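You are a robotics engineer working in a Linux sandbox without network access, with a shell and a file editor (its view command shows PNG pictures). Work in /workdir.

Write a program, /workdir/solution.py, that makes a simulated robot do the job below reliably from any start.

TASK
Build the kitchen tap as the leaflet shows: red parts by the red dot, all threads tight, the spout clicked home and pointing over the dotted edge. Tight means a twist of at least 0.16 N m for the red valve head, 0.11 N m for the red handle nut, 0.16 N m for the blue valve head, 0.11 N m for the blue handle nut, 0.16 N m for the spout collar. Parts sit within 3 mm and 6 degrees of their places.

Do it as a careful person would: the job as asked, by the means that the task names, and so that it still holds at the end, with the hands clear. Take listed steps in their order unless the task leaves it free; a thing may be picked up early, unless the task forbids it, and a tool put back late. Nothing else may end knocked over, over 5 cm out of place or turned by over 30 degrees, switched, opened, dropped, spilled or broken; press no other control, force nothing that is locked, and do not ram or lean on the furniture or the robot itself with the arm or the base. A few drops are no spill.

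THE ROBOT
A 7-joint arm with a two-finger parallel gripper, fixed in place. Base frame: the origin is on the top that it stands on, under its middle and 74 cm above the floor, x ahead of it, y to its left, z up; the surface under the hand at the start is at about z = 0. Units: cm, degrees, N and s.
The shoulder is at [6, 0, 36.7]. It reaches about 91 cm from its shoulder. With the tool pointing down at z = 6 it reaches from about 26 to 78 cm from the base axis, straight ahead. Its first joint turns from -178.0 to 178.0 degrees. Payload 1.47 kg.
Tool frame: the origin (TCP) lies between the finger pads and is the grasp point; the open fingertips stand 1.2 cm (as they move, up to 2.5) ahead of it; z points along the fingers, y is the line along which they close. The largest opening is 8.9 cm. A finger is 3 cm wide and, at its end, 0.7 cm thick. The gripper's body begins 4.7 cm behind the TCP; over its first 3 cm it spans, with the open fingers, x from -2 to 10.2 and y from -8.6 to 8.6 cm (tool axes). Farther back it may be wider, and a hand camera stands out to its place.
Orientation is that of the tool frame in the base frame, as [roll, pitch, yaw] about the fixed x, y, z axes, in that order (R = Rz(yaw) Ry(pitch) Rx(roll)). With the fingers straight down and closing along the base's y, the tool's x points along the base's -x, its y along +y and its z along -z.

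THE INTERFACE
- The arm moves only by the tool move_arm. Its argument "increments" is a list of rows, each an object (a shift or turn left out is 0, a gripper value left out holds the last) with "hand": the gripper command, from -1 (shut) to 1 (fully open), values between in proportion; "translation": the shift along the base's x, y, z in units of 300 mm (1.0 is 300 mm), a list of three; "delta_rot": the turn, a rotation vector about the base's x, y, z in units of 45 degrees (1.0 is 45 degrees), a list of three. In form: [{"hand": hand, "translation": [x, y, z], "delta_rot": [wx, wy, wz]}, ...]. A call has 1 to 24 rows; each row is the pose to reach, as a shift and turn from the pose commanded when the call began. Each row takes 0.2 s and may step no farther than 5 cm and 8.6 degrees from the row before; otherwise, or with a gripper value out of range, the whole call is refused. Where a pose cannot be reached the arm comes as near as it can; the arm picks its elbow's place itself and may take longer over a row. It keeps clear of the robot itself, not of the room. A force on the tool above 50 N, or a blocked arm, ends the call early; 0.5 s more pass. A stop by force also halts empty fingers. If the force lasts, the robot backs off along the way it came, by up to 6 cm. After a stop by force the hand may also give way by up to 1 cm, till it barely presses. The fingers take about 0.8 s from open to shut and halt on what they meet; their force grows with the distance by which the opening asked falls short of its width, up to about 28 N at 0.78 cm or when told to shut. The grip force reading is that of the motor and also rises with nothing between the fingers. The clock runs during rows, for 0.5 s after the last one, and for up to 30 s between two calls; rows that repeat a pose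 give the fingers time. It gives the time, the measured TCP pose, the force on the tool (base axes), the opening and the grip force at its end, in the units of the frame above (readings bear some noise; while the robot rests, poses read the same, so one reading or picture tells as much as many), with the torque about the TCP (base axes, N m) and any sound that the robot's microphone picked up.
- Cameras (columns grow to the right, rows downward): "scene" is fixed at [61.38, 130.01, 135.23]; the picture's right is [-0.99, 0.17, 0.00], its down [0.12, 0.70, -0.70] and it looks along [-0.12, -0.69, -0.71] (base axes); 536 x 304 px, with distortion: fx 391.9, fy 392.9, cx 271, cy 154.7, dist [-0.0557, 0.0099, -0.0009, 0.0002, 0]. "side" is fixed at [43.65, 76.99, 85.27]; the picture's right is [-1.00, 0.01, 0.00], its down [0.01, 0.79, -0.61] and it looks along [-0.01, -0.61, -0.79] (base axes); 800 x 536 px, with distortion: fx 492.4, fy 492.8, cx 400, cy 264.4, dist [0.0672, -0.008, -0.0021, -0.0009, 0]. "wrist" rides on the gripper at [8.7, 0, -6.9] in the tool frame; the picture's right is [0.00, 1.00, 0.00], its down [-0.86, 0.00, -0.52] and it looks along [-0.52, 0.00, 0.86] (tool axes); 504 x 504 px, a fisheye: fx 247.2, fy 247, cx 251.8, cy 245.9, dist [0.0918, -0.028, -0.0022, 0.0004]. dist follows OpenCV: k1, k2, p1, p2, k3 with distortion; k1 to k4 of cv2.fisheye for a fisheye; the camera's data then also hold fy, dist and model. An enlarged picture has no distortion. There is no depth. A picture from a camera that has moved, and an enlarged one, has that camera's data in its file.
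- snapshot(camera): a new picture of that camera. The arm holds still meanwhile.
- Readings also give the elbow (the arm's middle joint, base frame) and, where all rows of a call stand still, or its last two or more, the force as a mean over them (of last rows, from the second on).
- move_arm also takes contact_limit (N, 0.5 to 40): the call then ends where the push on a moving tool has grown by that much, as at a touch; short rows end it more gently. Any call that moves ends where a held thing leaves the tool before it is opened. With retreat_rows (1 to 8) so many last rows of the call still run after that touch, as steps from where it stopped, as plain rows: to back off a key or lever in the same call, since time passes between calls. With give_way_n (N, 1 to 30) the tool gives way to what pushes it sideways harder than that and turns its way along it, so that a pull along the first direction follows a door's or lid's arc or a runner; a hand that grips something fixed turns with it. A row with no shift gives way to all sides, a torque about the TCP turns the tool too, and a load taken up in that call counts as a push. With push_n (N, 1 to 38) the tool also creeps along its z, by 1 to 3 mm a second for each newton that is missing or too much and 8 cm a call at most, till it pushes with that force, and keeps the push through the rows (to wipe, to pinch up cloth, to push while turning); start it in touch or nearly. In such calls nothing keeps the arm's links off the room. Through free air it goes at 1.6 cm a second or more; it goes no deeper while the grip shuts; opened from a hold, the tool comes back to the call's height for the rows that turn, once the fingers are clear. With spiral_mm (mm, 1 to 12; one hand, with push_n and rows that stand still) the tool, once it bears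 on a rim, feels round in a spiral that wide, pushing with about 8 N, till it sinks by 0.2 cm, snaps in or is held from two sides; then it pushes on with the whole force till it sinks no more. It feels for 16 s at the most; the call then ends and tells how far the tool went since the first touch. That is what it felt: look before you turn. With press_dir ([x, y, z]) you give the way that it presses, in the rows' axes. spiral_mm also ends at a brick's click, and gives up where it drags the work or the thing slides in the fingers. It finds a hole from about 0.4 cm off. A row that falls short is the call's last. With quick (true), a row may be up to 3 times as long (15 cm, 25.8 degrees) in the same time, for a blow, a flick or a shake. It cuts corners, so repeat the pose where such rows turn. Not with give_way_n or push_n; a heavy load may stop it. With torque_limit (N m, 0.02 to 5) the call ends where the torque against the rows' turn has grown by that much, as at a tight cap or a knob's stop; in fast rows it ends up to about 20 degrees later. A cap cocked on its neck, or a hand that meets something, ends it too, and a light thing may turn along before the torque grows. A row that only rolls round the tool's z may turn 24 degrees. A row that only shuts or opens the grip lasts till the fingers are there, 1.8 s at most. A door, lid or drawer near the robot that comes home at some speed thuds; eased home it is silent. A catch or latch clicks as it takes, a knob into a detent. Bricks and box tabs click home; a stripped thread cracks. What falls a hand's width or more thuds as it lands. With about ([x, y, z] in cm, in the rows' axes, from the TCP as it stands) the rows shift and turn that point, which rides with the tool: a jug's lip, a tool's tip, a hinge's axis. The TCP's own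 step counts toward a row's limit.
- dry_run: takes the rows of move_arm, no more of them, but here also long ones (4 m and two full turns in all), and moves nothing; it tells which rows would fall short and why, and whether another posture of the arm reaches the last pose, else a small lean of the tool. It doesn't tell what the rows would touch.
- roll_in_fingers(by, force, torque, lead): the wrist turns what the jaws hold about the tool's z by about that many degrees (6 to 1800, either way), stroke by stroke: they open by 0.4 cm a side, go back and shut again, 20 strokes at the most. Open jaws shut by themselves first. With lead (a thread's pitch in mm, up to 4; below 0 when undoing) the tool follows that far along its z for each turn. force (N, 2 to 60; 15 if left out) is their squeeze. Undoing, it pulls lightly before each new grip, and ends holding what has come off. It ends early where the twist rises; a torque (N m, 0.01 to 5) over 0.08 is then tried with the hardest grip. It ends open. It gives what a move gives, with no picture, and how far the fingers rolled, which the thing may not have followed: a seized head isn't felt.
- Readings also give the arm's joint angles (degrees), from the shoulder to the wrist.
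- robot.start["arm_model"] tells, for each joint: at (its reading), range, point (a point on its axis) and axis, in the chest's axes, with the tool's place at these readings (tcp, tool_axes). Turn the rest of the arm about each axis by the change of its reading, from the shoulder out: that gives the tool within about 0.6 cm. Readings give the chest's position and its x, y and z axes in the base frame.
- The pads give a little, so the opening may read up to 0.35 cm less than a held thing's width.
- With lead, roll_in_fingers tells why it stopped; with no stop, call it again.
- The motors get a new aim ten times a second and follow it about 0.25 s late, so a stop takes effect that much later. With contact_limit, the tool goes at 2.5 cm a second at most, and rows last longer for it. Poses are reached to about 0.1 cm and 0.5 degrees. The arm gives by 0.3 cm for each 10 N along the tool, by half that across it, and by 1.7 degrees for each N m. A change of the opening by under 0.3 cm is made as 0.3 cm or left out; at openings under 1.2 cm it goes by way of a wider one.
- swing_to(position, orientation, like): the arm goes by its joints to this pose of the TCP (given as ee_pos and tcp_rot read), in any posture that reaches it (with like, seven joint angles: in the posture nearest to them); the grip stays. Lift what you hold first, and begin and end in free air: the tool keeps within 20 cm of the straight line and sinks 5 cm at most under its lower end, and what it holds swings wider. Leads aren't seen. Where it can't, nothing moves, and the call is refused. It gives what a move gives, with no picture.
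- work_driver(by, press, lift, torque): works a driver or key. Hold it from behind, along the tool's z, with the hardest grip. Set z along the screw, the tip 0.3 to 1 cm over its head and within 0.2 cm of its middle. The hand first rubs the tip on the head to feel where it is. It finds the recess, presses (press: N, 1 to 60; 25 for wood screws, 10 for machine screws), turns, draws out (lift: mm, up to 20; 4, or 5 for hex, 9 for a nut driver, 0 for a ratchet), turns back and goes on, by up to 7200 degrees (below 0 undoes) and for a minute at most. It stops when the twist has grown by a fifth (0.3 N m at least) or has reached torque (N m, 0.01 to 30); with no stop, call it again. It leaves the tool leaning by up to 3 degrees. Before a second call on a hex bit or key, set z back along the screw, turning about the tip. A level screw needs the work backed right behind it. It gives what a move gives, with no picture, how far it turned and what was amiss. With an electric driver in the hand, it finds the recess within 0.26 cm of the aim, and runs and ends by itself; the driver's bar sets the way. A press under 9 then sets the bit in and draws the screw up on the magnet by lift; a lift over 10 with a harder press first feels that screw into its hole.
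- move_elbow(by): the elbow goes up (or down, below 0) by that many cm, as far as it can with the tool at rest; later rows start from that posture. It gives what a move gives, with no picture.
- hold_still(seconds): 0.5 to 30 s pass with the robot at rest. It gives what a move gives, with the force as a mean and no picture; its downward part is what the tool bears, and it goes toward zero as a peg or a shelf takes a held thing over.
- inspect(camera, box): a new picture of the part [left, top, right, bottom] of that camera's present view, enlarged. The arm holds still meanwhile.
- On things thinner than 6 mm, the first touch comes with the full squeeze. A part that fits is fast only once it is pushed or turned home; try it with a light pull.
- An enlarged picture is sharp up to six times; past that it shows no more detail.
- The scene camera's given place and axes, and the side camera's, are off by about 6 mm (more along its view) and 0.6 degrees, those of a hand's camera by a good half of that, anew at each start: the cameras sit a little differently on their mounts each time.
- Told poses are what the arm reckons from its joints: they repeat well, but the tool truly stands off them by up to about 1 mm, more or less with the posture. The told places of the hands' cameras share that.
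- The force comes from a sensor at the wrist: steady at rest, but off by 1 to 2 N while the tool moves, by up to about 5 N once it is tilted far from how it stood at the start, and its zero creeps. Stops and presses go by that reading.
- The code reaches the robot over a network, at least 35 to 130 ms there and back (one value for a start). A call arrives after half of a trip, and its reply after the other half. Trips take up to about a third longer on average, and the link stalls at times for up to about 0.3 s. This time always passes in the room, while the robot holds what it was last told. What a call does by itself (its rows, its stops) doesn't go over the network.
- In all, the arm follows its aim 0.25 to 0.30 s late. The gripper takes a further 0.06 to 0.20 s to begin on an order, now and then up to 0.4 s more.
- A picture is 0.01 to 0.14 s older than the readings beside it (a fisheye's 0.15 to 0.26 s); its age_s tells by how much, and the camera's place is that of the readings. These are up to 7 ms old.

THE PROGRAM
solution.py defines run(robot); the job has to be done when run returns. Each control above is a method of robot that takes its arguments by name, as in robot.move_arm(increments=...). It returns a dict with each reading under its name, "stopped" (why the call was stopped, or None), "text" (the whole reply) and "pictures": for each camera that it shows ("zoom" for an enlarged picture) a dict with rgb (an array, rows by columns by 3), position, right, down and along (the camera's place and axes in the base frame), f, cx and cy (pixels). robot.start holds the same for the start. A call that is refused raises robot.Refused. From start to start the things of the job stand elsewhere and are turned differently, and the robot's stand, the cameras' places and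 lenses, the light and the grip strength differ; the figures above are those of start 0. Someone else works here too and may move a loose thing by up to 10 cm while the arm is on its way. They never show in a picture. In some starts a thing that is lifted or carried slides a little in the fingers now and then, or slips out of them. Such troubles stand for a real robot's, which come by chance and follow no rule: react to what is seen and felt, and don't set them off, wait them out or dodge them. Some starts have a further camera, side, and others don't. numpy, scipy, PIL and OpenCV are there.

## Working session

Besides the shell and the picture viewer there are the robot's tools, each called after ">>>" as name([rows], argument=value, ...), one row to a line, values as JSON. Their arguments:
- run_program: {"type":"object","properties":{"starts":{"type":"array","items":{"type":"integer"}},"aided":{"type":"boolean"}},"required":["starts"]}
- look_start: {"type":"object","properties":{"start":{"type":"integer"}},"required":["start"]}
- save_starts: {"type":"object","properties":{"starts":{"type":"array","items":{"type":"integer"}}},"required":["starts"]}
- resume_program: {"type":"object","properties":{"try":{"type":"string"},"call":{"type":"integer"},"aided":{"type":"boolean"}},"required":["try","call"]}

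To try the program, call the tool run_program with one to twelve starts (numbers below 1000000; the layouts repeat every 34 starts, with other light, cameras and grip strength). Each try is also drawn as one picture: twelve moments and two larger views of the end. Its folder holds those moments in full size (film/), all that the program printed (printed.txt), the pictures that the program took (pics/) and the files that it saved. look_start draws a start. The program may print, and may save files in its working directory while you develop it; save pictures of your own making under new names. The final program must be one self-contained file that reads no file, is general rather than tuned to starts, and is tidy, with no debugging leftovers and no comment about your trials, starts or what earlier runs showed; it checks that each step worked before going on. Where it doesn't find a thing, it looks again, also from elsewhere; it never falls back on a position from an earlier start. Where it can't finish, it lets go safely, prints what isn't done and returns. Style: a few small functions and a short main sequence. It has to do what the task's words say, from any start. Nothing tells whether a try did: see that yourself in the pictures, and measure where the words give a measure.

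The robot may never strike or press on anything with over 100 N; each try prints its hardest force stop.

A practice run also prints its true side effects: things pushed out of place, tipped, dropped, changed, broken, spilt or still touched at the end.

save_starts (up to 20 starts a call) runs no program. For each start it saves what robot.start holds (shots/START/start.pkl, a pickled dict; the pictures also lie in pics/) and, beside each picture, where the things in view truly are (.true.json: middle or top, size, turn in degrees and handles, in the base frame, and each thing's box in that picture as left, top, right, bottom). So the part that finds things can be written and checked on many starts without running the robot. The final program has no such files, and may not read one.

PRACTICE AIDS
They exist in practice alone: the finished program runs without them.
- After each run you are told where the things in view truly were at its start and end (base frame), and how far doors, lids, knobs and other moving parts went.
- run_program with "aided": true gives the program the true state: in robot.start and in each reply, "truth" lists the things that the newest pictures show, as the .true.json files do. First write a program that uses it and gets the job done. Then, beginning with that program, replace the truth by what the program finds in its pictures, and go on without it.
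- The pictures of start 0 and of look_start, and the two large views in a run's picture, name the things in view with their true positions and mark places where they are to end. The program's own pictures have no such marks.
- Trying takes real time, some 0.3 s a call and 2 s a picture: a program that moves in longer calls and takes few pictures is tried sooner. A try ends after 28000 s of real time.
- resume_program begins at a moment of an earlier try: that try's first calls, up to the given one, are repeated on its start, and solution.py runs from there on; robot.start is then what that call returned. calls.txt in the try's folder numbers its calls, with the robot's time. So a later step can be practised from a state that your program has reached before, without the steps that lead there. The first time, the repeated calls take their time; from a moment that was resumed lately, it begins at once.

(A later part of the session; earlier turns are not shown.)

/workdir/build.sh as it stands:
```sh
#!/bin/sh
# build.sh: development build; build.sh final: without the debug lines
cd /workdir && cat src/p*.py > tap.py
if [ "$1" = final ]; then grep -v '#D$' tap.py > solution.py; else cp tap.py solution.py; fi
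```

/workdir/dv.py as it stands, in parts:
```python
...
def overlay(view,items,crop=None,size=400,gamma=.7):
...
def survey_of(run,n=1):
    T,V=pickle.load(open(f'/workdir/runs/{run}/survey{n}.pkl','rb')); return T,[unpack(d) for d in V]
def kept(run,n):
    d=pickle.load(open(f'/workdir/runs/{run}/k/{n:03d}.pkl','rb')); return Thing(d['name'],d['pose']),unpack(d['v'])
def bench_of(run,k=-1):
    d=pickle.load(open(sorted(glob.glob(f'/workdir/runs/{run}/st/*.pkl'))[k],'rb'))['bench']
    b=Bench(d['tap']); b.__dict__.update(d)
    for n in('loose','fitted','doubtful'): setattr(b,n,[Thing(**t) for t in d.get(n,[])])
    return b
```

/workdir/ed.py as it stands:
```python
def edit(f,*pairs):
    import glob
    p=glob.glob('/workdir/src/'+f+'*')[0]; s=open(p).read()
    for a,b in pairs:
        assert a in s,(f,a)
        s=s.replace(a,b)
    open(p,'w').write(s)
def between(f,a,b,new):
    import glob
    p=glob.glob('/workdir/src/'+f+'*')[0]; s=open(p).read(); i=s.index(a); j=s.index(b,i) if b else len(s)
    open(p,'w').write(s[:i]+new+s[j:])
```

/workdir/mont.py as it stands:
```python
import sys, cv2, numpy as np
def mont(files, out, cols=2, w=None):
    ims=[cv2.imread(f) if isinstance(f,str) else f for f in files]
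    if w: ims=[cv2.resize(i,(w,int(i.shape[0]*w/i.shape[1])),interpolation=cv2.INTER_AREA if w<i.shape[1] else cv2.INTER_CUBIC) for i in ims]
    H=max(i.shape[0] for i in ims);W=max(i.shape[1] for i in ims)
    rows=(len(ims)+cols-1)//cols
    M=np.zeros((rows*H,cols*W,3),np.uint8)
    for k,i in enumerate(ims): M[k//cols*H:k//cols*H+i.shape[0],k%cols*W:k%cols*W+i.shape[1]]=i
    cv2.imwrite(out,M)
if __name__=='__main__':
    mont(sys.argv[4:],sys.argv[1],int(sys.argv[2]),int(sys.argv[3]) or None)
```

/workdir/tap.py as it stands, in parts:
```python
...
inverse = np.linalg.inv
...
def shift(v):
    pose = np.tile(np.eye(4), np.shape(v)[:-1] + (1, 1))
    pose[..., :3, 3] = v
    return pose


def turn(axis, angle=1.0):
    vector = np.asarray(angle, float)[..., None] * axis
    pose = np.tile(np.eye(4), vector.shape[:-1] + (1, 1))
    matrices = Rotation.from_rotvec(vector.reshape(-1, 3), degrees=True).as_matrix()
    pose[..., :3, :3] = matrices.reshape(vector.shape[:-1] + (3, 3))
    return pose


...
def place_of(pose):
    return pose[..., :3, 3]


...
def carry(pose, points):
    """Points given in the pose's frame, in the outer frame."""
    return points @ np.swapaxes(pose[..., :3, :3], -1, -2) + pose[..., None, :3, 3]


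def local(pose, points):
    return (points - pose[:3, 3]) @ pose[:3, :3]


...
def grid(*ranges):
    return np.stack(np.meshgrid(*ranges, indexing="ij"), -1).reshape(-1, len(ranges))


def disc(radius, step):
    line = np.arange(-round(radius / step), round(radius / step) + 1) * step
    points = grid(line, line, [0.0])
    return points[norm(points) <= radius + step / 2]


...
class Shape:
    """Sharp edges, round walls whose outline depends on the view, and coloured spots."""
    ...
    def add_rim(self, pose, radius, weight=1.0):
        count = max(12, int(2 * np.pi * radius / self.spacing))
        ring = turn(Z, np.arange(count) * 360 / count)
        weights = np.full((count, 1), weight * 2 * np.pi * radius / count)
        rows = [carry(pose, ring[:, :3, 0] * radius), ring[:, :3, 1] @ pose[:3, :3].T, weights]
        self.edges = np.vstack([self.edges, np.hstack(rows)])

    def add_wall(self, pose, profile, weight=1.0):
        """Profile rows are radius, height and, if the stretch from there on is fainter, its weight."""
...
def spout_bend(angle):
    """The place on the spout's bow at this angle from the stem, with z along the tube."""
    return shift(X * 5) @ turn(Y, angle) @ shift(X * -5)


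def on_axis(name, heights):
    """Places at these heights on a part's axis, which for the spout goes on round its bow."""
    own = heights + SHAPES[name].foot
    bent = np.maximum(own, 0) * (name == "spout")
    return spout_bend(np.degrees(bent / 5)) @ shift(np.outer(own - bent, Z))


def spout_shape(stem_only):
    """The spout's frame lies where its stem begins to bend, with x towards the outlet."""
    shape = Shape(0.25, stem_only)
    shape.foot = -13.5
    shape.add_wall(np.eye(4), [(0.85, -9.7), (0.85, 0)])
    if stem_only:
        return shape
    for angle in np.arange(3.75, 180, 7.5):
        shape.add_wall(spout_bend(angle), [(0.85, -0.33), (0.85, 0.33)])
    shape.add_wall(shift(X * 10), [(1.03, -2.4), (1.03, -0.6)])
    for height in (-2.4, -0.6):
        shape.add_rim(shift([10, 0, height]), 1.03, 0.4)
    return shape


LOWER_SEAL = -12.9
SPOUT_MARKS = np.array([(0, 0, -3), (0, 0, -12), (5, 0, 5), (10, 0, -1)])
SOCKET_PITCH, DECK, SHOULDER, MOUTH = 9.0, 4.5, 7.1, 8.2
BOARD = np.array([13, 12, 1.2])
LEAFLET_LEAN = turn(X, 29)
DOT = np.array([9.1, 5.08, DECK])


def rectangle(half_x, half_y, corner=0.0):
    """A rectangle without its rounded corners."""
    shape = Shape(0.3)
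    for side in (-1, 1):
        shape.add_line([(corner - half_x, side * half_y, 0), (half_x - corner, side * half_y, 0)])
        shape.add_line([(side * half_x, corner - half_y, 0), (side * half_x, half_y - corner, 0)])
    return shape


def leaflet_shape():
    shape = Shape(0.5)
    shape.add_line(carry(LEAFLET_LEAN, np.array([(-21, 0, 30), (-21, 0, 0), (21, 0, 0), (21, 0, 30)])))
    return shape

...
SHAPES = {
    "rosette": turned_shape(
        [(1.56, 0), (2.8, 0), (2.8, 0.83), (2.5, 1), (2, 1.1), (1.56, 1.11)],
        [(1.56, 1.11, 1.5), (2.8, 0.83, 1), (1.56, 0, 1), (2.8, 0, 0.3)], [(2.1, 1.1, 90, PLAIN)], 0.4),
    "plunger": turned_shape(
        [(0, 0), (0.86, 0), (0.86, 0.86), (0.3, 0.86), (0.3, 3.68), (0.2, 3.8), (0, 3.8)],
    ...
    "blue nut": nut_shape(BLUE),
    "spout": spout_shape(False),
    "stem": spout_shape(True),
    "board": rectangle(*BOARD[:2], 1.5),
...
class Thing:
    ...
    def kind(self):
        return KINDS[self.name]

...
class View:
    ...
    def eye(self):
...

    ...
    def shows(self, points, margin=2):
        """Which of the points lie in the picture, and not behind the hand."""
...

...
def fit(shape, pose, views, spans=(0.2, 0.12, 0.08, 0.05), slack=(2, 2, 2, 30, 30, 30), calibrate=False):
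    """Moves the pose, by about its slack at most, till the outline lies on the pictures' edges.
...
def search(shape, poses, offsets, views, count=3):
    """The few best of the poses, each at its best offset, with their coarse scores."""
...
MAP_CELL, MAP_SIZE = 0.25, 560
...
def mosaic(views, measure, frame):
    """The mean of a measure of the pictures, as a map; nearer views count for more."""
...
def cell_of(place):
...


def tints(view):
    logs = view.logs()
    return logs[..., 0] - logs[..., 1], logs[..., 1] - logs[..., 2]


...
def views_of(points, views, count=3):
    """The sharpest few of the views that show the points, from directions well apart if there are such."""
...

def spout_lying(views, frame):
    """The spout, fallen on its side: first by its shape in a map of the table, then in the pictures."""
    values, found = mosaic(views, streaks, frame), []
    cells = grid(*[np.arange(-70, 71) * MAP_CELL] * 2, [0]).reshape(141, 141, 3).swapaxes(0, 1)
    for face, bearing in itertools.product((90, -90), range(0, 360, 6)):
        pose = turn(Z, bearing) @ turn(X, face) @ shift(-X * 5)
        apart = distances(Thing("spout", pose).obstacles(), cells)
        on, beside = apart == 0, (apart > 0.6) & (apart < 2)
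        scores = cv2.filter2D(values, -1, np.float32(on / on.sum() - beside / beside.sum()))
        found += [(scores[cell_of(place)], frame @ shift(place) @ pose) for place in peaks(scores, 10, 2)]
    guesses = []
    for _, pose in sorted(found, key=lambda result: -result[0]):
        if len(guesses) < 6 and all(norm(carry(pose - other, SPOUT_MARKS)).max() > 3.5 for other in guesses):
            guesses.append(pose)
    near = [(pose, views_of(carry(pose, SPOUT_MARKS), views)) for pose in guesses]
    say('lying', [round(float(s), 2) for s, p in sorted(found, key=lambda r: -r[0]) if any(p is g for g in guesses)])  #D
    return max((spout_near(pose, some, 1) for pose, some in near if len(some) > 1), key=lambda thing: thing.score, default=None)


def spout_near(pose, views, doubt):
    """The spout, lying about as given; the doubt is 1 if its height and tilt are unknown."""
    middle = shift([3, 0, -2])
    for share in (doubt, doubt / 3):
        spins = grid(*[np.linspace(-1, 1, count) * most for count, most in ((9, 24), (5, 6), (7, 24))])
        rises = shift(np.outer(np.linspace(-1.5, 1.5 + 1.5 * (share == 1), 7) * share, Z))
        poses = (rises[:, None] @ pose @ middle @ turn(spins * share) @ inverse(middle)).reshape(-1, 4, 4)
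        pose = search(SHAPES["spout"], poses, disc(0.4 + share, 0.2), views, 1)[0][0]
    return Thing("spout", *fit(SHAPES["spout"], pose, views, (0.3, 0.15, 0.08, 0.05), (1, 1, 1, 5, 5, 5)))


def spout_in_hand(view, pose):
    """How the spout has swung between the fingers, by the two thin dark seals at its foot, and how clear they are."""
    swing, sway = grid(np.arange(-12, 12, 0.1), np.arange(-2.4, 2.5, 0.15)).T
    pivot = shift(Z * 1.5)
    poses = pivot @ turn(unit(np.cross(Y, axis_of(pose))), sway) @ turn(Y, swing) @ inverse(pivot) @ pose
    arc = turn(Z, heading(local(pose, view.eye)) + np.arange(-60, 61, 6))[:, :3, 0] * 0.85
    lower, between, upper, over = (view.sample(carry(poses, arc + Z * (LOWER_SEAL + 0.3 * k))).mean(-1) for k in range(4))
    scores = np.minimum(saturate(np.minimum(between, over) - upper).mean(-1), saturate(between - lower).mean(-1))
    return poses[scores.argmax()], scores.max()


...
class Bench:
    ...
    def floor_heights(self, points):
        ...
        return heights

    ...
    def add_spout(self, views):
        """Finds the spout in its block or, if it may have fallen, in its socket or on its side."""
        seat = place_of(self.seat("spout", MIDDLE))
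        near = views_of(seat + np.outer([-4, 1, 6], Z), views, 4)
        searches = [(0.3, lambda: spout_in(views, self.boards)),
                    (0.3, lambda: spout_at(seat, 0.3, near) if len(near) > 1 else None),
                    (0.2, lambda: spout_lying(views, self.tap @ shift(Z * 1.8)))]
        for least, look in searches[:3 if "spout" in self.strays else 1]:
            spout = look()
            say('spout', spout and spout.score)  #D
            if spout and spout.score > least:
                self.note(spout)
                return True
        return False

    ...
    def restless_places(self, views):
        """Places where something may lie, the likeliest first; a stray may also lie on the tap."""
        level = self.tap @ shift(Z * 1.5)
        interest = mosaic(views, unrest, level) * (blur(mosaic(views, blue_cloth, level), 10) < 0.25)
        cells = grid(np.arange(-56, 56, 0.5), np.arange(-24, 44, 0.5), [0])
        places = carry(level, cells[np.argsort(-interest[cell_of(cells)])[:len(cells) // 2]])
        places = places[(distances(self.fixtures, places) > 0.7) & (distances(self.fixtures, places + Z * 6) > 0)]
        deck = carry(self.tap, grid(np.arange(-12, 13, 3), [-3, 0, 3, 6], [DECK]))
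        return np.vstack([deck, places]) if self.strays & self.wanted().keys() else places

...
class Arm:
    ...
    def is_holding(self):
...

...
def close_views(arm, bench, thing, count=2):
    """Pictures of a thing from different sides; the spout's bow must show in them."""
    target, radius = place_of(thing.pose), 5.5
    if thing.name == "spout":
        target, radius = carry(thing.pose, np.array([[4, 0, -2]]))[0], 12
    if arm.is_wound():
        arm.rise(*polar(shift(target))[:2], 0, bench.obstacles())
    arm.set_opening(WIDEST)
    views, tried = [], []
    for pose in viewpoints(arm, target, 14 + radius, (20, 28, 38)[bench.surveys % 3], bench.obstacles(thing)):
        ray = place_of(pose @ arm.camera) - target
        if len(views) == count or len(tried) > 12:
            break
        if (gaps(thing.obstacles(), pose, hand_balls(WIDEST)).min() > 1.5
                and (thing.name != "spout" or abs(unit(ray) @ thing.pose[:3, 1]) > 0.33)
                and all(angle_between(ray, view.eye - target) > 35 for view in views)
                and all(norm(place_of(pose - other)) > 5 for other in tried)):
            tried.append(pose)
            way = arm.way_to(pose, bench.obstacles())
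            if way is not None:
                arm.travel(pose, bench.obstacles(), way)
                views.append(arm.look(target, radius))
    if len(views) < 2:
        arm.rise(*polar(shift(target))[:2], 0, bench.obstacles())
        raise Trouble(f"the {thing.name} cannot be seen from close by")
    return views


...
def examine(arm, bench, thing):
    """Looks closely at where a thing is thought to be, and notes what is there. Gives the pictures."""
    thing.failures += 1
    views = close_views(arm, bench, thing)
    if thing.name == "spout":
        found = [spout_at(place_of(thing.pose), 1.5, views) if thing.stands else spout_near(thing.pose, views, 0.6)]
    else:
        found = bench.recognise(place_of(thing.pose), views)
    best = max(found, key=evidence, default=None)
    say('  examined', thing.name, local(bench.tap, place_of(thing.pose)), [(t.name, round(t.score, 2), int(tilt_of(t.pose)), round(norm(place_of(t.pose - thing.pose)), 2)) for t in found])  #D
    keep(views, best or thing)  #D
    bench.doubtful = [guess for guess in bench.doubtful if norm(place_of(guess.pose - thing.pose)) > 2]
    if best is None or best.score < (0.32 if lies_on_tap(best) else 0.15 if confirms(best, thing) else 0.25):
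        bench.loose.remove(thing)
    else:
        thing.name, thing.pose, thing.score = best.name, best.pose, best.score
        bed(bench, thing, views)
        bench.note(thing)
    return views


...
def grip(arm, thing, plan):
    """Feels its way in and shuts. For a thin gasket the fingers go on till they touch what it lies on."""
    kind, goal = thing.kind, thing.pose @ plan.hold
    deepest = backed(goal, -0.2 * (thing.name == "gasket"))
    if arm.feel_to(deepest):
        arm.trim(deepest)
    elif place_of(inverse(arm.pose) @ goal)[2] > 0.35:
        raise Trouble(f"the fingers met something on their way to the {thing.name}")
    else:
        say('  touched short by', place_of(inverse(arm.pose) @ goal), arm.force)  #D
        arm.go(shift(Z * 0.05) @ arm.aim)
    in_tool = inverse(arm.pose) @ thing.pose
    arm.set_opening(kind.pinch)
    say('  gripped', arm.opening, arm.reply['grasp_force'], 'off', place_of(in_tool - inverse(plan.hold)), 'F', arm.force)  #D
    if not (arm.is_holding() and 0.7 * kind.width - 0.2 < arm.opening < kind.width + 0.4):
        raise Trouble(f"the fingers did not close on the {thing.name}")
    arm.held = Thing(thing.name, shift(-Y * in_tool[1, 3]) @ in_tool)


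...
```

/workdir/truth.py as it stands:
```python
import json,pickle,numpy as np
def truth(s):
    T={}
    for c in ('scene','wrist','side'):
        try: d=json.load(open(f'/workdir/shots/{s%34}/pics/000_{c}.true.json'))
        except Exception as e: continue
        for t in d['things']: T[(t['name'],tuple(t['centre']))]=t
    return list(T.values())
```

View /tmp/m.png

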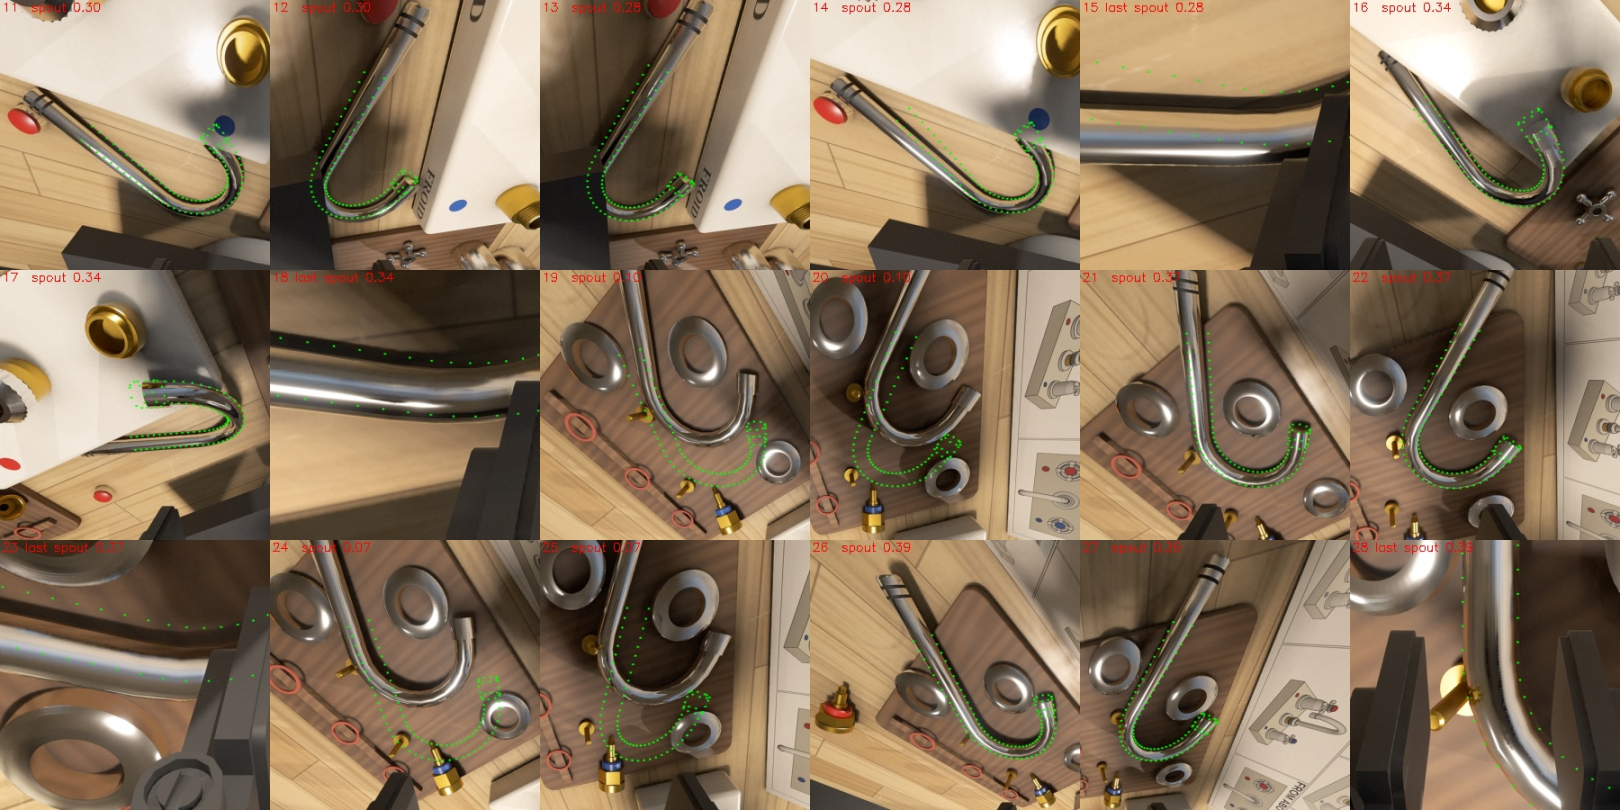

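```bash
cd /workdir && cat > /tmp/e6.py <<'EOF'
from ed import *
between('p2','def spout_shape(stem_only):','SPOUT_MARKS =','''LOWER_SEAL = -12.9


def spout_shape(lowest, bow=True):
    """The spout's frame lies where its stem begins to bend, with x towards the outlet."""
    shape = Shape(0.25, not bow)
    shape.foot = -13.5
    shape.add_wall(np.eye(4), [(0.85, lowest), (0.85, 0)])
    for height in LOWER_SEAL + np.array([-0.13, 0.13, 0.47, 0.73]) if lowest < LOWER_SEAL else ():
        shape.add_rim(shift(Z * height), 0.85, 0.5)
    if not bow:
        return shape
    for angle in np.arange(3.75, 180, 7.5):
        shape.add_wall(spout_bend(angle), [(0.85, -0.33), (0.85, 0.33)])
    shape.add_wall(shift(X * 10), [(1.03, -2.4), (1.03, -0.6)])
    for height in (-2.4, -0.6):
        shape.add_rim(shift([10, 0, height]), 1.03, 0.4)
    return shape


''')
edit('p2',('''    "spout": spout_shape(False),
    "stem": spout_shape(True),''','''    "spout": spout_shape(-9.7),
    "stem": spout_shape(-9.7, bow=False),
    "bare spout": spout_shape(-13.5),'''))
edit('p4',('def spout_lying(views, frame):','def spout_lying(bench, views):'),
('''    values, found = mosaic(views, streaks, frame), []
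''','''    frame = bench.tap @ shift(Z * 1.8)
    values, found = mosaic(views, streaks, frame), []
'''),('spout_near(pose, some, 1)','spout_near(bench, pose, some, 1)'),
('spout_lying(views, self.tap @ shift(Z * 1.8))','spout_lying(self, views)'))
between('p4','def spout_near(','def spout_in_hand(','''def spout_near(bench, pose, views, doubt):
    """The spout, resting on what is under it about as given; the doubt is 1 if its tilt is unknown."""
    middle, shape, tube = shift([3, 0, -2]), SHAPES["bare spout"], place_of(on_axis("spout", np.arange(0.5, 31, 2)))
    for share in (doubt, doubt / 3, doubt / 6):
        spins = grid(*[np.linspace(-1, 1, count) * most for count, most in ((13, 24), (5, 6), (9, 24))])
        poses = pose @ middle @ turn(spins * share) @ inverse(middle)
        points = carry(poses, tube).reshape(-1, 3)
        sunk = (bench.floor_heights(points) + 0.85 - points[:, 2]).reshape(len(poses), -1).max(1)
        pose = search(shape, shift(np.outer(sunk, Z)) @ poses, disc(0.3 + 1.3 * share, 0.15), views, 1)[0][0]
    return Thing("spout", *fit(shape, pose, views, (0.15, 0.08, 0.05), (0.3, 0.3, 0.03, 0.3, 0.3, 2)))


''')
edit('p6',('spout_near(thing.pose, views, 0.6)','spout_near(bench, thing.pose, views, 0.6)'),
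('''np.array([[4, 0, -2]]))[0], 12''','''np.array([[4, 0, -2 if thing.stands else -4]]))[0], 12'''))
edit('p8',('''    if not (arm.is_holding() and 0.7 * kind.width - 0.2 < arm.opening < kind.width + 0.4):''','''    if not (arm.is_holding() and 0.7 * kind.width - 0.2 < arm.opening < kind.width + 0.4 + 0.3 * (thing.name == "spout")):'''),
('''shift(-Y * in_tool[1, 3]) @ in_tool)''','''shift(Y * (inverse(plan.hold) - in_tool)[1, 3]) @ in_tool)'''))
EOF
./py /tmp/e6.py && ./build.sh && cat > s43.py <<'EOF'
from dv import *
import tap as TP
ims=[]
for run,n,ks in (('021_start35',2,(7,8)),('021_start40',2,(11,12)),('021_start40',3,(16,17)),('021_start42',2,(7,8)),('021_start43',2,(7,8))):
    T,V=survey_of(run,n); b=bench_of(run); t0=time.time()
    t=spout_lying(b,V); print(run,local(T,place_of(t.pose)),t.pose[2,:3],round(t.score,2),round(time.time()-t0,1))
    C=[kept(run,k)[1] for k in ks]; t0=time.time()
    t=spout_near(b,t.pose,C,.6); print('    ',local(T,place_of(t.pose)),t.pose[2,:3],round(t.score,2),round(time.time()-t0,1))
    ims+=[overlay(v,[('bare spout',t.pose)],None,320) for v in C]
mont(ims,'/tmp/m.png',5)
EOF
./py s43.py
```

```text
021_start35 [-15.37   7.18   1.94] [ 0.05  1.   -0.01] 0.26 5.9
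     [-15.56   7.18   2.14] [-0.01  1.   -0.  ] 0.3 0.4
021_start40 [-2.6  17.35  0.89] [ 0.11  0.99 -0.01] 0.18 4.3
     [-3.08 18.11  0.99] [ 0.13  0.99 -0.1 ] 0.21 0.3
021_start40 [-7.11 12.58  0.91] [0.55 0.84 0.01] 0.23 4.8
     [-7.08 12.65  0.8 ] [ 0.55  0.83 -0.05] 0.2 0.2
021_start42 [ 1.26 23.64  0.79] [ 0.05 -1.    0.  ] 0.31 6.3
     [ 1.02 23.4   0.8 ] [ 0.01 -1.   -0.02] 0.3 0.3
021_start43 [-13.69  19.63   1.54] [-0.02 -0.99 -0.1 ] 0.25 4.3
     [-13.07  19.27   2.03] [-0.09 -0.99 -0.12] 0.18 0.2
```

View /tmp/m.png

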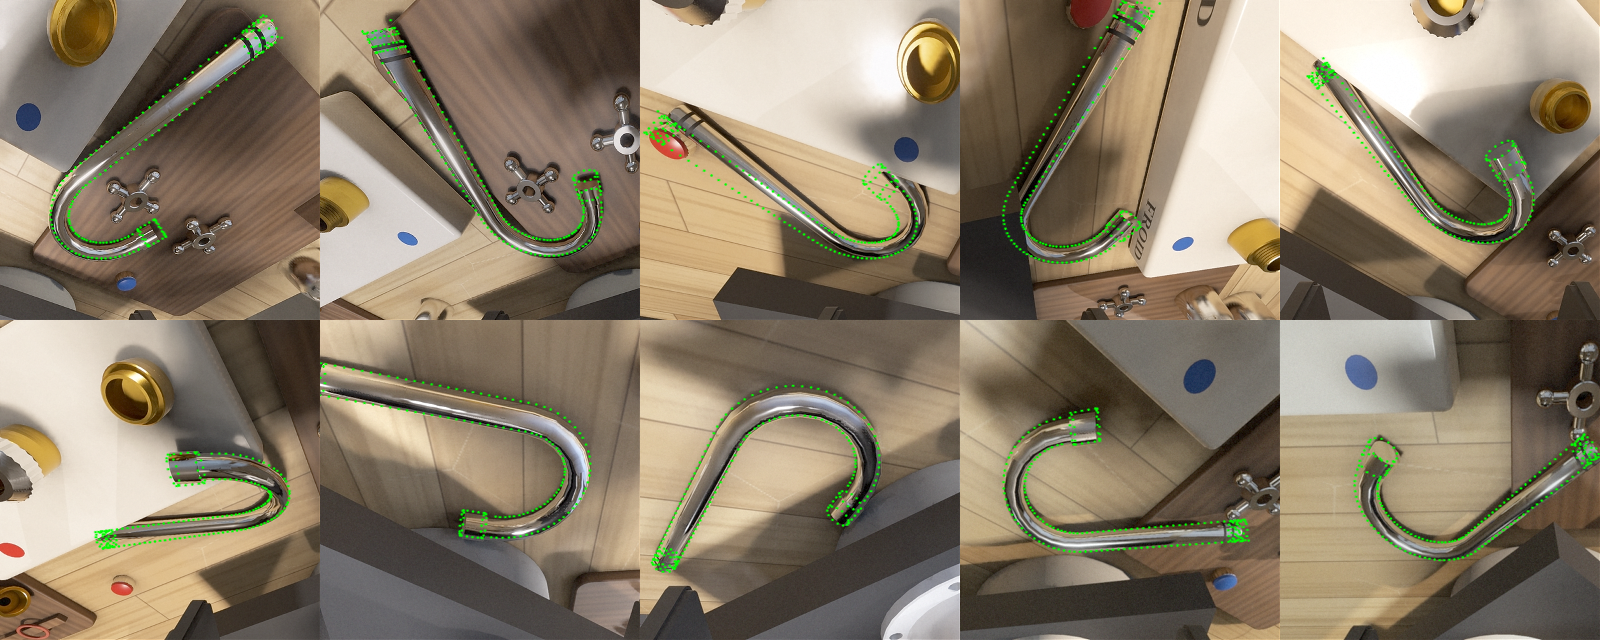

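```bash
cd /workdir && cat > /tmp/e7.py <<'EOF'
from ed import *
between('p4','def spout_near(','def spout_in_hand(','''def spout_near(bench, pose, views, doubt):
    """The spout, resting on what is under it about as given; the doubt is 1 if its tilt is unknown."""
    middle, shape, tube = shift([3, 0, -2]), SHAPES["bare spout"], place_of(on_axis("spout", np.arange(0.5, 31, 2)))
    fits = [(pose, 0)]
    for share in (doubt, doubt / 2, doubt / 4):
        spins = grid(*[np.linspace(-1, 1, count) * most for count, most in ((13, 24), (5, 6), (9, 24))])
        poses = fits[0][0] @ middle @ turn(spins * share) @ inverse(middle)
        points = carry(poses, tube).reshape(-1, 3)
        sunk = (bench.floor_heights(points) + 0.85 - points[:, 2]).reshape(len(poses), -1).max(1)
        fits += [fit(shape, guess, views, (0.25, 0.15, 0.08, 0.05), (0.5, 0.5, 0.04, 0.5, 0.5, 3))
                 for guess, _ in search(shape, shift(np.outer(sunk, Z)) @ poses, disc(0.3 + 1.3 * share, 0.15), views, 5)]
        fits.sort(key=lambda result: -result[1])
    return Thing("spout", *fits[0])


''')
EOF
./py /tmp/e7.py && ./build.sh && ./py s43.py
```

```text
021_start35 [-15.26   7.43   2.16] [-0.03  1.    0.02] 0.29 7.2
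     [-15.47   7.52   2.08] [ 0.02  1.   -0.01] 0.43 0.7
021_start40 [-4.09 17.68  0.87] [ 0.02  1.   -0.01] 0.36 5.7
     [-3.96 17.67  0.86] [0.02 1.   0.  ] 0.39 0.7
021_start40 [-7.04 12.53  0.94] [0.55 0.84 0.01] 0.34 5.2
     [-7.25 12.46  1.08] [0.55 0.83 0.03] 0.32 0.4
021_start42 [ 0.87 23.32  0.91] [ 0.02 -1.   -0.01] 0.39 4.7
     [ 0.89 23.37  0.85] [ 0.02 -1.   -0.01] 0.41 0.4
021_start43 [-13.05  19.67   1.71] [-0.07 -0.99 -0.08] 0.34 4.5
     [-12.86  19.59   1.81] [-0.11 -0.99 -0.05] 0.32 0.4
```

View /tmp/m.png

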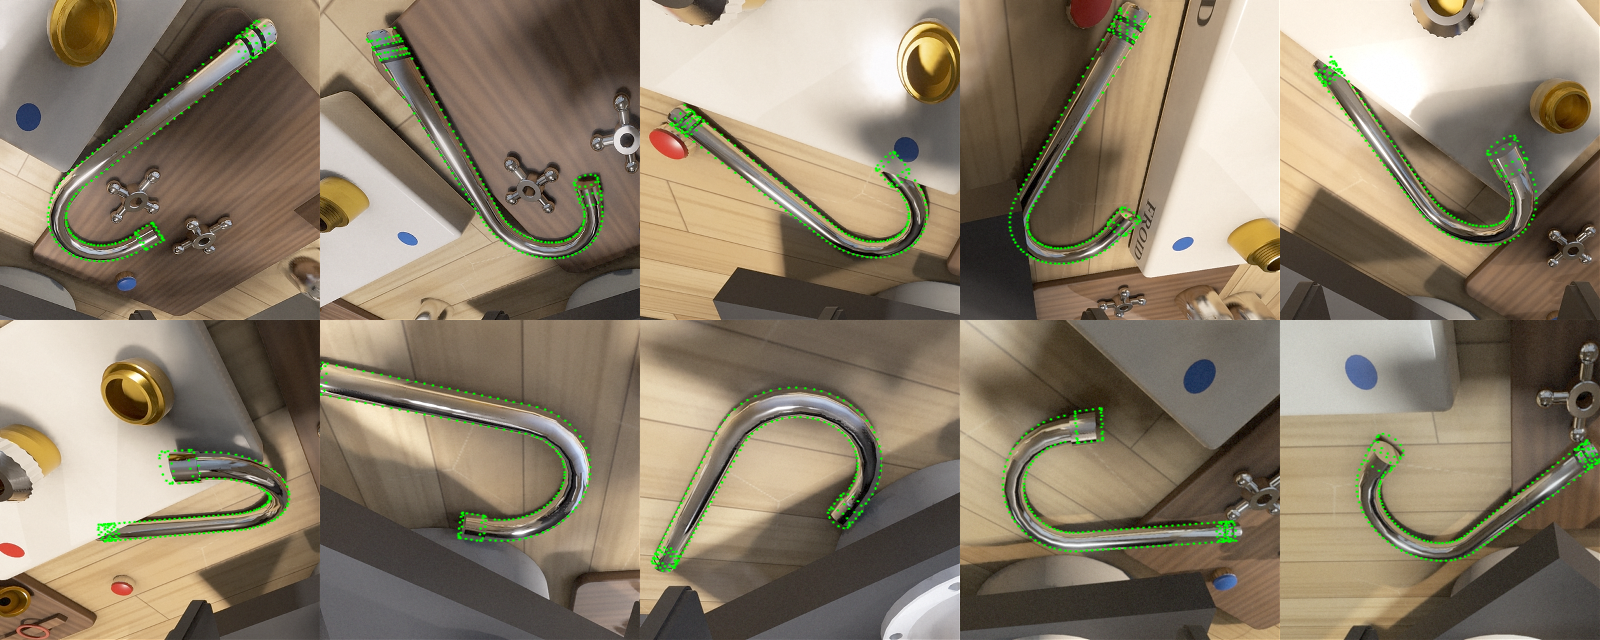

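View /workdir/runs/021_start37/film.png

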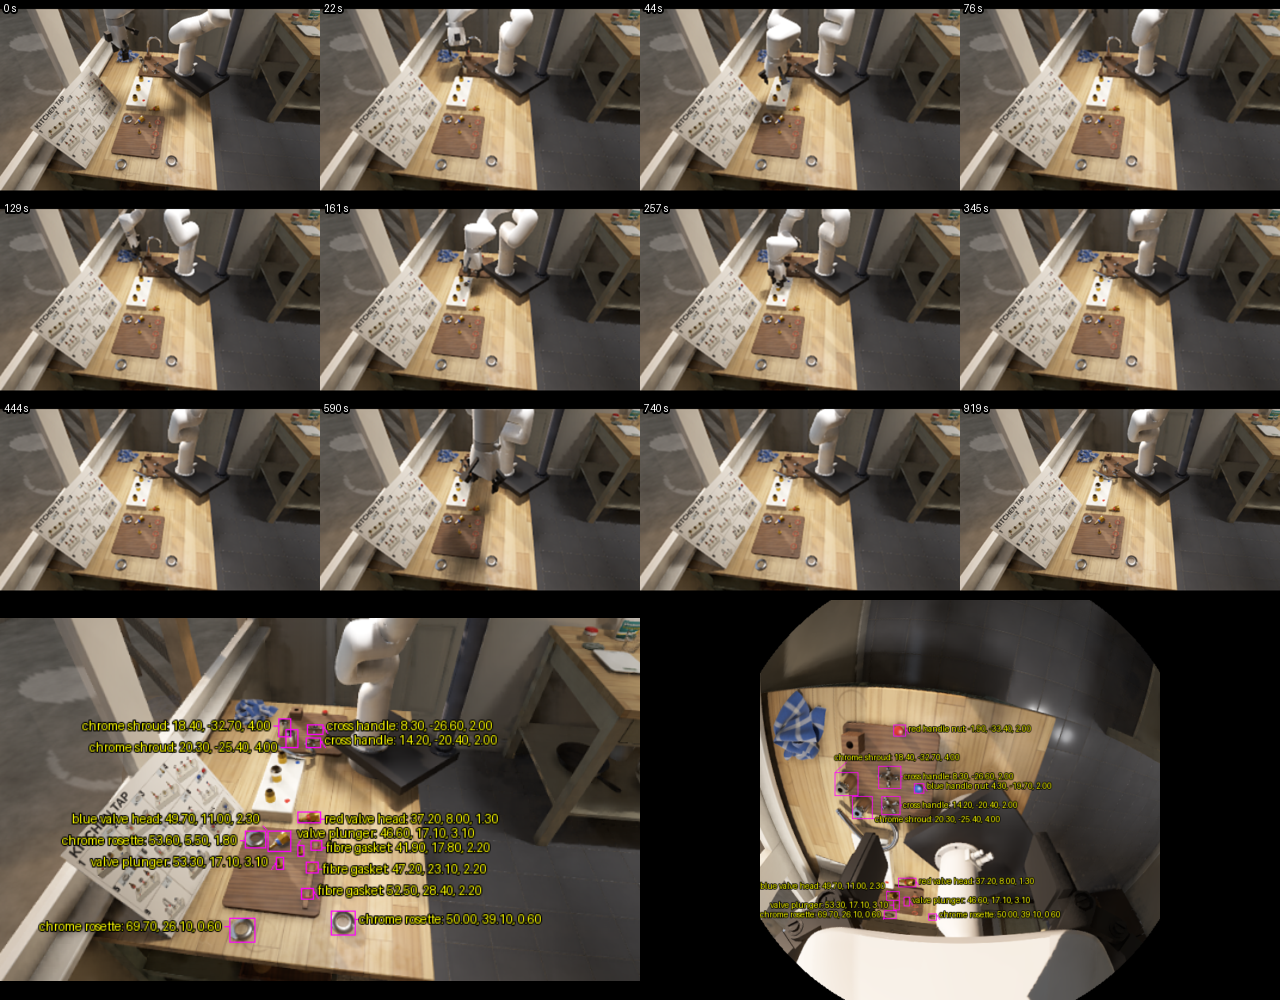

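```bash
cd /workdir && cat > /tmp/t.py <<'EOF'
from dv import *
import tap as TP
TP.say=print
run='021_start37'
b=bench_of(run)
vo=TP.views_of
def f(points,views,count=3):
    r=vo(points,views,count); print('   ',local(b.tap,points).round().tolist(),len(r),sorted([v.shows(points).mean() for v in views])[-5:],len(views)); return r
TP.views_of=f
for n in (2,3,4,5):
    T,V=survey_of(run,n); t=spout_lying(b,V); print(n,t and (local(T,place_of(t.pose)),t.score))
EOF
./py /tmp/t.py
```

```text
    [[50.0, -42.0, 2.0], [57.0, -48.0, 2.0], [41.0, -40.0, 2.0], [42.0, -48.0, 2.0]] 1 [0.0, 0.25, 0.25, 0.25, 1.0] 50
    [[69.0, 52.0, 2.0], [78.0, 51.0, 2.0], [61.0, 48.0, 2.0], [66.0, 42.0, 2.0]] 1 [0.0, 0.0, 0.25, 0.5, 1.0] 50
    [[61.0, 50.0, 2.0], [53.0, 46.0, 2.0], [70.0, 50.0, 2.0], [68.0, 43.0, 2.0]] 1 [0.0, 0.0, 0.5, 0.75, 1.0] 50
    [[-75.0, 38.0, 2.0], [-82.0, 33.0, 2.0], [-66.0, 39.0, 2.0], [-68.0, 31.0, 2.0]] 1 [0.0, 0.0, 0.0, 0.0, 1.0] 50
    [[-65.0, 38.0, 2.0], [-57.0, 33.0, 2.0], [-74.0, 39.0, 2.0], [-72.0, 31.0, 2.0]] 1 [0.0, 0.25, 0.25, 0.25, 1.0] 50
    [[-64.0, 75.0, 2.0], [-57.0, 81.0, 2.0], [-67.0, 66.0, 2.0], [-59.0, 67.0, 2.0]] 0 [0.0, 0.0, 0.0, 0.0, 0.25] 50
lying [0.15, 0.14, 0.13, 0.13, 0.13, 0.13]
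2 None
    [[45.0, 58.0, 2.0], [52.0, 64.0, 2.0], [36.0, 56.0, 2.0], [37.0, 64.0, 2.0]] 1 [0.0, 0.0, 0.25, 0.5, 1.0] 61
    [[48.0, 61.0, 2.0], [41.0, 55.0, 2.0], [57.0, 62.0, 2.0], [56.0, 55.0, 2.0]] 0 [0.25, 0.25, 0.25, 0.5, 0.75] 61
    [[46.0, 59.0, 2.0], [53.0, 65.0, 2.0], [43.0, 50.0, 2.0], [51.0, 50.0, 2.0]] 1 [0.0, 0.25, 0.25, 0.5, 1.0] 61
    [[48.0, 60.0, 2.0], [41.0, 55.0, 2.0], [52.0, 69.0, 2.0], [44.0, 69.0, 2.0]] 0 [0.0, 0.0, 0.25, 0.75, 0.75] 61
    [[52.0, 75.0, 2.0], [46.0, 81.0, 2.0], [55.0, 66.0, 2.0], [47.0, 66.0, 2.0]] 0 [0.0, 0.0, 0.0, 0.25, 0.75] 61
    [[-22.0, 73.0, 2.0], [-26.0, 81.0, 2.0], [-24.0, 64.0, 2.0], [-31.0, 67.0, 2.0]] 1 [0.0, 0.0, 0.0, 0.0, 1.0] 61
lying [0.24, 0.22, 0.22, 0.22, 0.19, 0.19]
3 None
    [[-9.0, -61.0, 2.0], [-4.0, -53.0, 2.0], [-10.0, -70.0, 2.0], [-2.0, -68.0, 2.0]] 0 [0.0, 0.0, 0.0, 0.0, 0.75] 56
    [[75.0, 47.0, 2.0], [82.0, 42.0, 2.0], [66.0, 48.0, 2.0], [68.0, 40.0, 2.0]] 1 [0.5, 0.5, 0.75, 1.0, 1.0] 56
    [[64.0, 47.0, 2.0], [57.0, 42.0, 2.0], [74.0, 48.0, 2.0], [72.0, 40.0, 2.0]] 1 [0.75, 0.75, 1.0, 1.0, 1.0] 56
    [[-15.0, -54.0, 2.0], [-20.0, -62.0, 2.0], [-15.0, -45.0, 2.0], [-23.0, -47.0, 2.0]] 1 [0.0, 0.0, 0.0, 0.0, 1.0] 56
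    [[-20.0, -60.0, 2.0], [-24.0, -68.0, 2.0], [-11.0, -56.0, 2.0], [-10.0, -63.0, 2.0]] 1 [0.0, 0.0, 0.0, 0.0, 1.0] 56
    [[-16.0, -44.0, 2.0], [-25.0, -44.0, 2.0], [-8.0, -49.0, 2.0], [-14.0, -54.0, 2.0]] 0 [0.0, 0.0, 0.0, 0.0, 0.75] 56
lying [0.18, 0.18, 0.18, 0.17, 0.17, 0.16]
4 None
    [[50.0, -42.0, 2.0], [57.0, -48.0, 2.0], [41.0, -40.0, 2.0], [42.0, -48.0, 2.0]] 1 [0.0, 0.25, 0.25, 0.25, 1.0] 50
    [[19.0, -51.0, 2.0], [17.0, -60.0, 2.0], [17.0, -42.0, 2.0], [10.0, -46.0, 2.0]] 1 [0.25, 0.25, 0.5, 0.5, 1.0] 50
    [[17.0, -59.0, 2.0], [12.0, -67.0, 2.0], [16.0, -50.0, 2.0], [9.0, -53.0, 2.0]] 1 [0.0, 0.0, 0.0, 0.5, 1.0] 50
    [[-75.0, 38.0, 2.0], [-82.0, 33.0, 2.0], [-66.0, 39.0, 2.0], [-68.0, 31.0, 2.0]] 1 [0.0, 0.0, 0.0, 0.0, 1.0] 50
    [[-65.0, 38.0, 2.0], [-57.0, 33.0, 2.0], [-74.0, 39.0, 2.0], [-72.0, 31.0, 2.0]] 1 [0.0, 0.25, 0.25, 0.25, 1.0] 50
    [[19.0, -50.0, 2.0], [17.0, -59.0, 2.0], [26.0, -43.0, 2.0], [29.0, -50.0, 2.0]] 1 [0.0, 0.0, 0.25, 0.5, 1.0] 50
lying [0.14, 0.13, 0.13, 0.13, 0.13, 0.13]
5 None
```

```bash
cd /workdir && cat > /tmp/e8.py <<'EOF'
from ed import *
edit('p4',('''    for face, bearing in itertools.product((90, -90), range(0, 360, 6)):''','''    on_table = np.zeros_like(values)
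    on_table[cell_of(table_cells(MAP_CELL))] = 1
    for face, bearing in itertools.product((90, -90), range(0, 360, 6)):'''),
('''np.float32(on / on.sum() - beside / beside.sum()))
''','''np.float32(on / on.sum() - beside / beside.sum())) * on_table
'''),
('''        cells = grid(np.arange(-56, 56, 0.5), np.arange(-24, 44, 0.5), [0])
''','''        cells = table_cells(0.5)
'''),
('''def tints(view):''','''def table_cells(step):
    """Places all over the part of the table where things may lie, in the tap's frame."""
    return grid(np.arange(-56, 56, step), np.arange(-24, 44, step), [0])


def tints(view):'''))
EOF
./py /tmp/e8.py && ./build.sh && ./py /tmp/t.py | cut -c1-170
```

```text
    [[-17.0, -1.0, 2.0], [-22.0, -8.0, 2.0], [-16.0, 8.0, 2.0], [-24.0, 6.0, 2.0]] 3 [1.0, 1.0, 1.0, 1.0, 1.0] 50
    [[34.0, 16.0, 2.0], [43.0, 15.0, 2.0], [26.0, 12.0, 2.0], [31.0, 6.0, 2.0]] 3 [1.0, 1.0, 1.0, 1.0, 1.0] 50
    [[39.0, -11.0, 2.0], [48.0, -13.0, 2.0], [30.0, -14.0, 2.0], [35.0, -20.0, 2.0]] 3 [1.0, 1.0, 1.0, 1.0, 1.0] 50
    [[-26.0, 7.0, 2.0], [-34.0, 8.0, 2.0], [-17.0, 11.0, 2.0], [-22.0, 16.0, 2.0]] 3 [1.0, 1.0, 1.0, 1.0, 1.0] 50
    [[54.0, 46.0, 2.0], [61.0, 51.0, 2.0], [49.0, 38.0, 2.0], [57.0, 36.0, 2.0]] 1 [0.25, 0.25, 0.5, 0.75, 1.0] 50
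    [[21.0, 15.0, 2.0], [30.0, 15.0, 2.0], [13.0, 10.0, 2.0], [19.0, 5.0, 2.0]] 3 [1.0, 1.0, 1.0, 1.0, 1.0] 50
lying [0.13, 0.12, 0.12, 0.12, 0.12, 0.12]
2 (array([-14.62,   2.08,   1.21]), 0.16969328703697617)
    [[17.0, -5.0, 2.0], [8.0, -6.0, 2.0], [25.0, 1.0, 2.0], [18.0, 5.0, 2.0]] 3 [1.0, 1.0, 1.0, 1.0, 1.0] 61
    [[-17.0, 9.0, 2.0], [-26.0, 7.0, 2.0], [-8.0, 7.0, 2.0], [-12.0, 0.0, 2.0]] 3 [1.0, 1.0, 1.0, 1.0, 1.0] 61
    [[22.0, 43.0, 2.0], [13.0, 43.0, 2.0], [30.0, 38.0, 2.0], [24.0, 33.0, 2.0]] 3 [0.75, 0.75, 1.0, 1.0, 1.0] 61
    [[18.0, 42.0, 2.0], [27.0, 42.0, 2.0], [10.0, 37.0, 2.0], [16.0, 32.0, 2.0]] 3 [1.0, 1.0, 1.0, 1.0, 1.0] 61
    [[-7.0, -6.0, 2.0], [1.0, -6.0, 2.0], [-15.0, -1.0, 2.0], [-9.0, 4.0, 2.0]] 3 [1.0, 1.0, 1.0, 1.0, 1.0] 61
    [[-24.0, 7.0, 2.0], [-15.0, 10.0, 2.0], [-33.0, 10.0, 2.0], [-29.0, 16.0, 2.0]] 3 [1.0, 1.0, 1.0, 1.0, 1.0] 61
lying [0.14, 0.13, 0.13, 0.13, 0.13, 0.12]
3 (array([19.7 , -5.71,  3.96]), 0.16870892890173345)
    [[-7.0, -6.0, 2.0], [2.0, -6.0, 2.0], [-15.0, -1.0, 2.0], [-9.0, 4.0, 2.0]] 3 [1.0, 1.0, 1.0, 1.0, 1.0] 56
    [[43.0, 43.0, 2.0], [34.0, 43.0, 2.0], [51.0, 38.0, 2.0], [45.0, 33.0, 2.0]] 3 [0.75, 0.75, 1.0, 1.0, 1.0] 56
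    [[18.0, -5.0, 2.0], [9.0, -5.0, 2.0], [25.0, 1.0, 2.0], [18.0, 6.0, 2.0]] 3 [1.0, 1.0, 1.0, 1.0, 1.0] 56
    [[57.0, 41.0, 2.0], [64.0, 47.0, 2.0], [47.0, 41.0, 2.0], [49.0, 48.0, 2.0]] 1 [0.75, 0.75, 0.75, 1.0, 1.0] 56
    [[-18.0, 9.0, 2.0], [-26.0, 6.0, 2.0], [-9.0, 7.0, 2.0], [-13.0, 0.0, 2.0]] 3 [1.0, 1.0, 1.0, 1.0, 1.0] 56
    [[-28.0, 8.0, 2.0], [-37.0, 7.0, 2.0], [-19.0, 4.0, 2.0], [-25.0, -2.0, 2.0]] 3 [1.0, 1.0, 1.0, 1.0, 1.0] 56
lying [0.14, 0.13, 0.13, 0.13, 0.12, 0.12]
4 (array([-16.25,   8.75,   5.59]), 0.19731306726013503)
    [[-17.0, -1.0, 2.0], [-22.0, -8.0, 2.0], [-16.0, 8.0, 2.0], [-24.0, 6.0, 2.0]] 3 [1.0, 1.0, 1.0, 1.0, 1.0] 50
    [[34.0, 16.0, 2.0], [43.0, 15.0, 2.0], [25.0, 12.0, 2.0], [31.0, 6.0, 2.0]] 3 [1.0, 1.0, 1.0, 1.0, 1.0] 50
    [[-61.0, 36.0, 2.0], [-69.0, 41.0, 2.0], [-52.0, 36.0, 2.0], [-54.0, 44.0, 2.0]] 1 [0.0, 0.0, 0.25, 0.5, 1.0] 50
    [[39.0, -11.0, 2.0], [48.0, -13.0, 2.0], [30.0, -14.0, 2.0], [35.0, -20.0, 2.0]] 3 [1.0, 1.0, 1.0, 1.0, 1.0] 50
    [[-26.0, 7.0, 2.0], [-34.0, 8.0, 2.0], [-17.0, 11.0, 2.0], [-22.0, 16.0, 2.0]] 3 [1.0, 1.0, 1.0, 1.0, 1.0] 50
    [[54.0, 46.0, 2.0], [62.0, 51.0, 2.0], [49.0, 38.0, 2.0], [57.0, 37.0, 2.0]] 0 [0.25, 0.25, 0.5, 0.75, 0.75] 50
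lying [0.12, 0.12, 0.12, 0.12, 0.12, 0.12]
5 (array([-12.78,   1.29,   5.12]), 0.2041313621186348)
```

```bash
cd /workdir && cat > /tmp/t.py <<'EOF'
from dv import *
run='021_start37'
b=bench_of(run); ims=[]
for n in (2,4):
    T,V=survey_of(run,n); t=spout_lying(b,V); c=carry(T,np.array([[-17.,4,3]]))[0]
    ims+=[overlay(v,[('bare spout',t.pose)],(c,15),400) for v in views_of(c+disc(8,8),V,3)]
mont(ims,'/tmp/m.png',3)
EOF
./py /tmp/t.py
```

```text
(no output)
```

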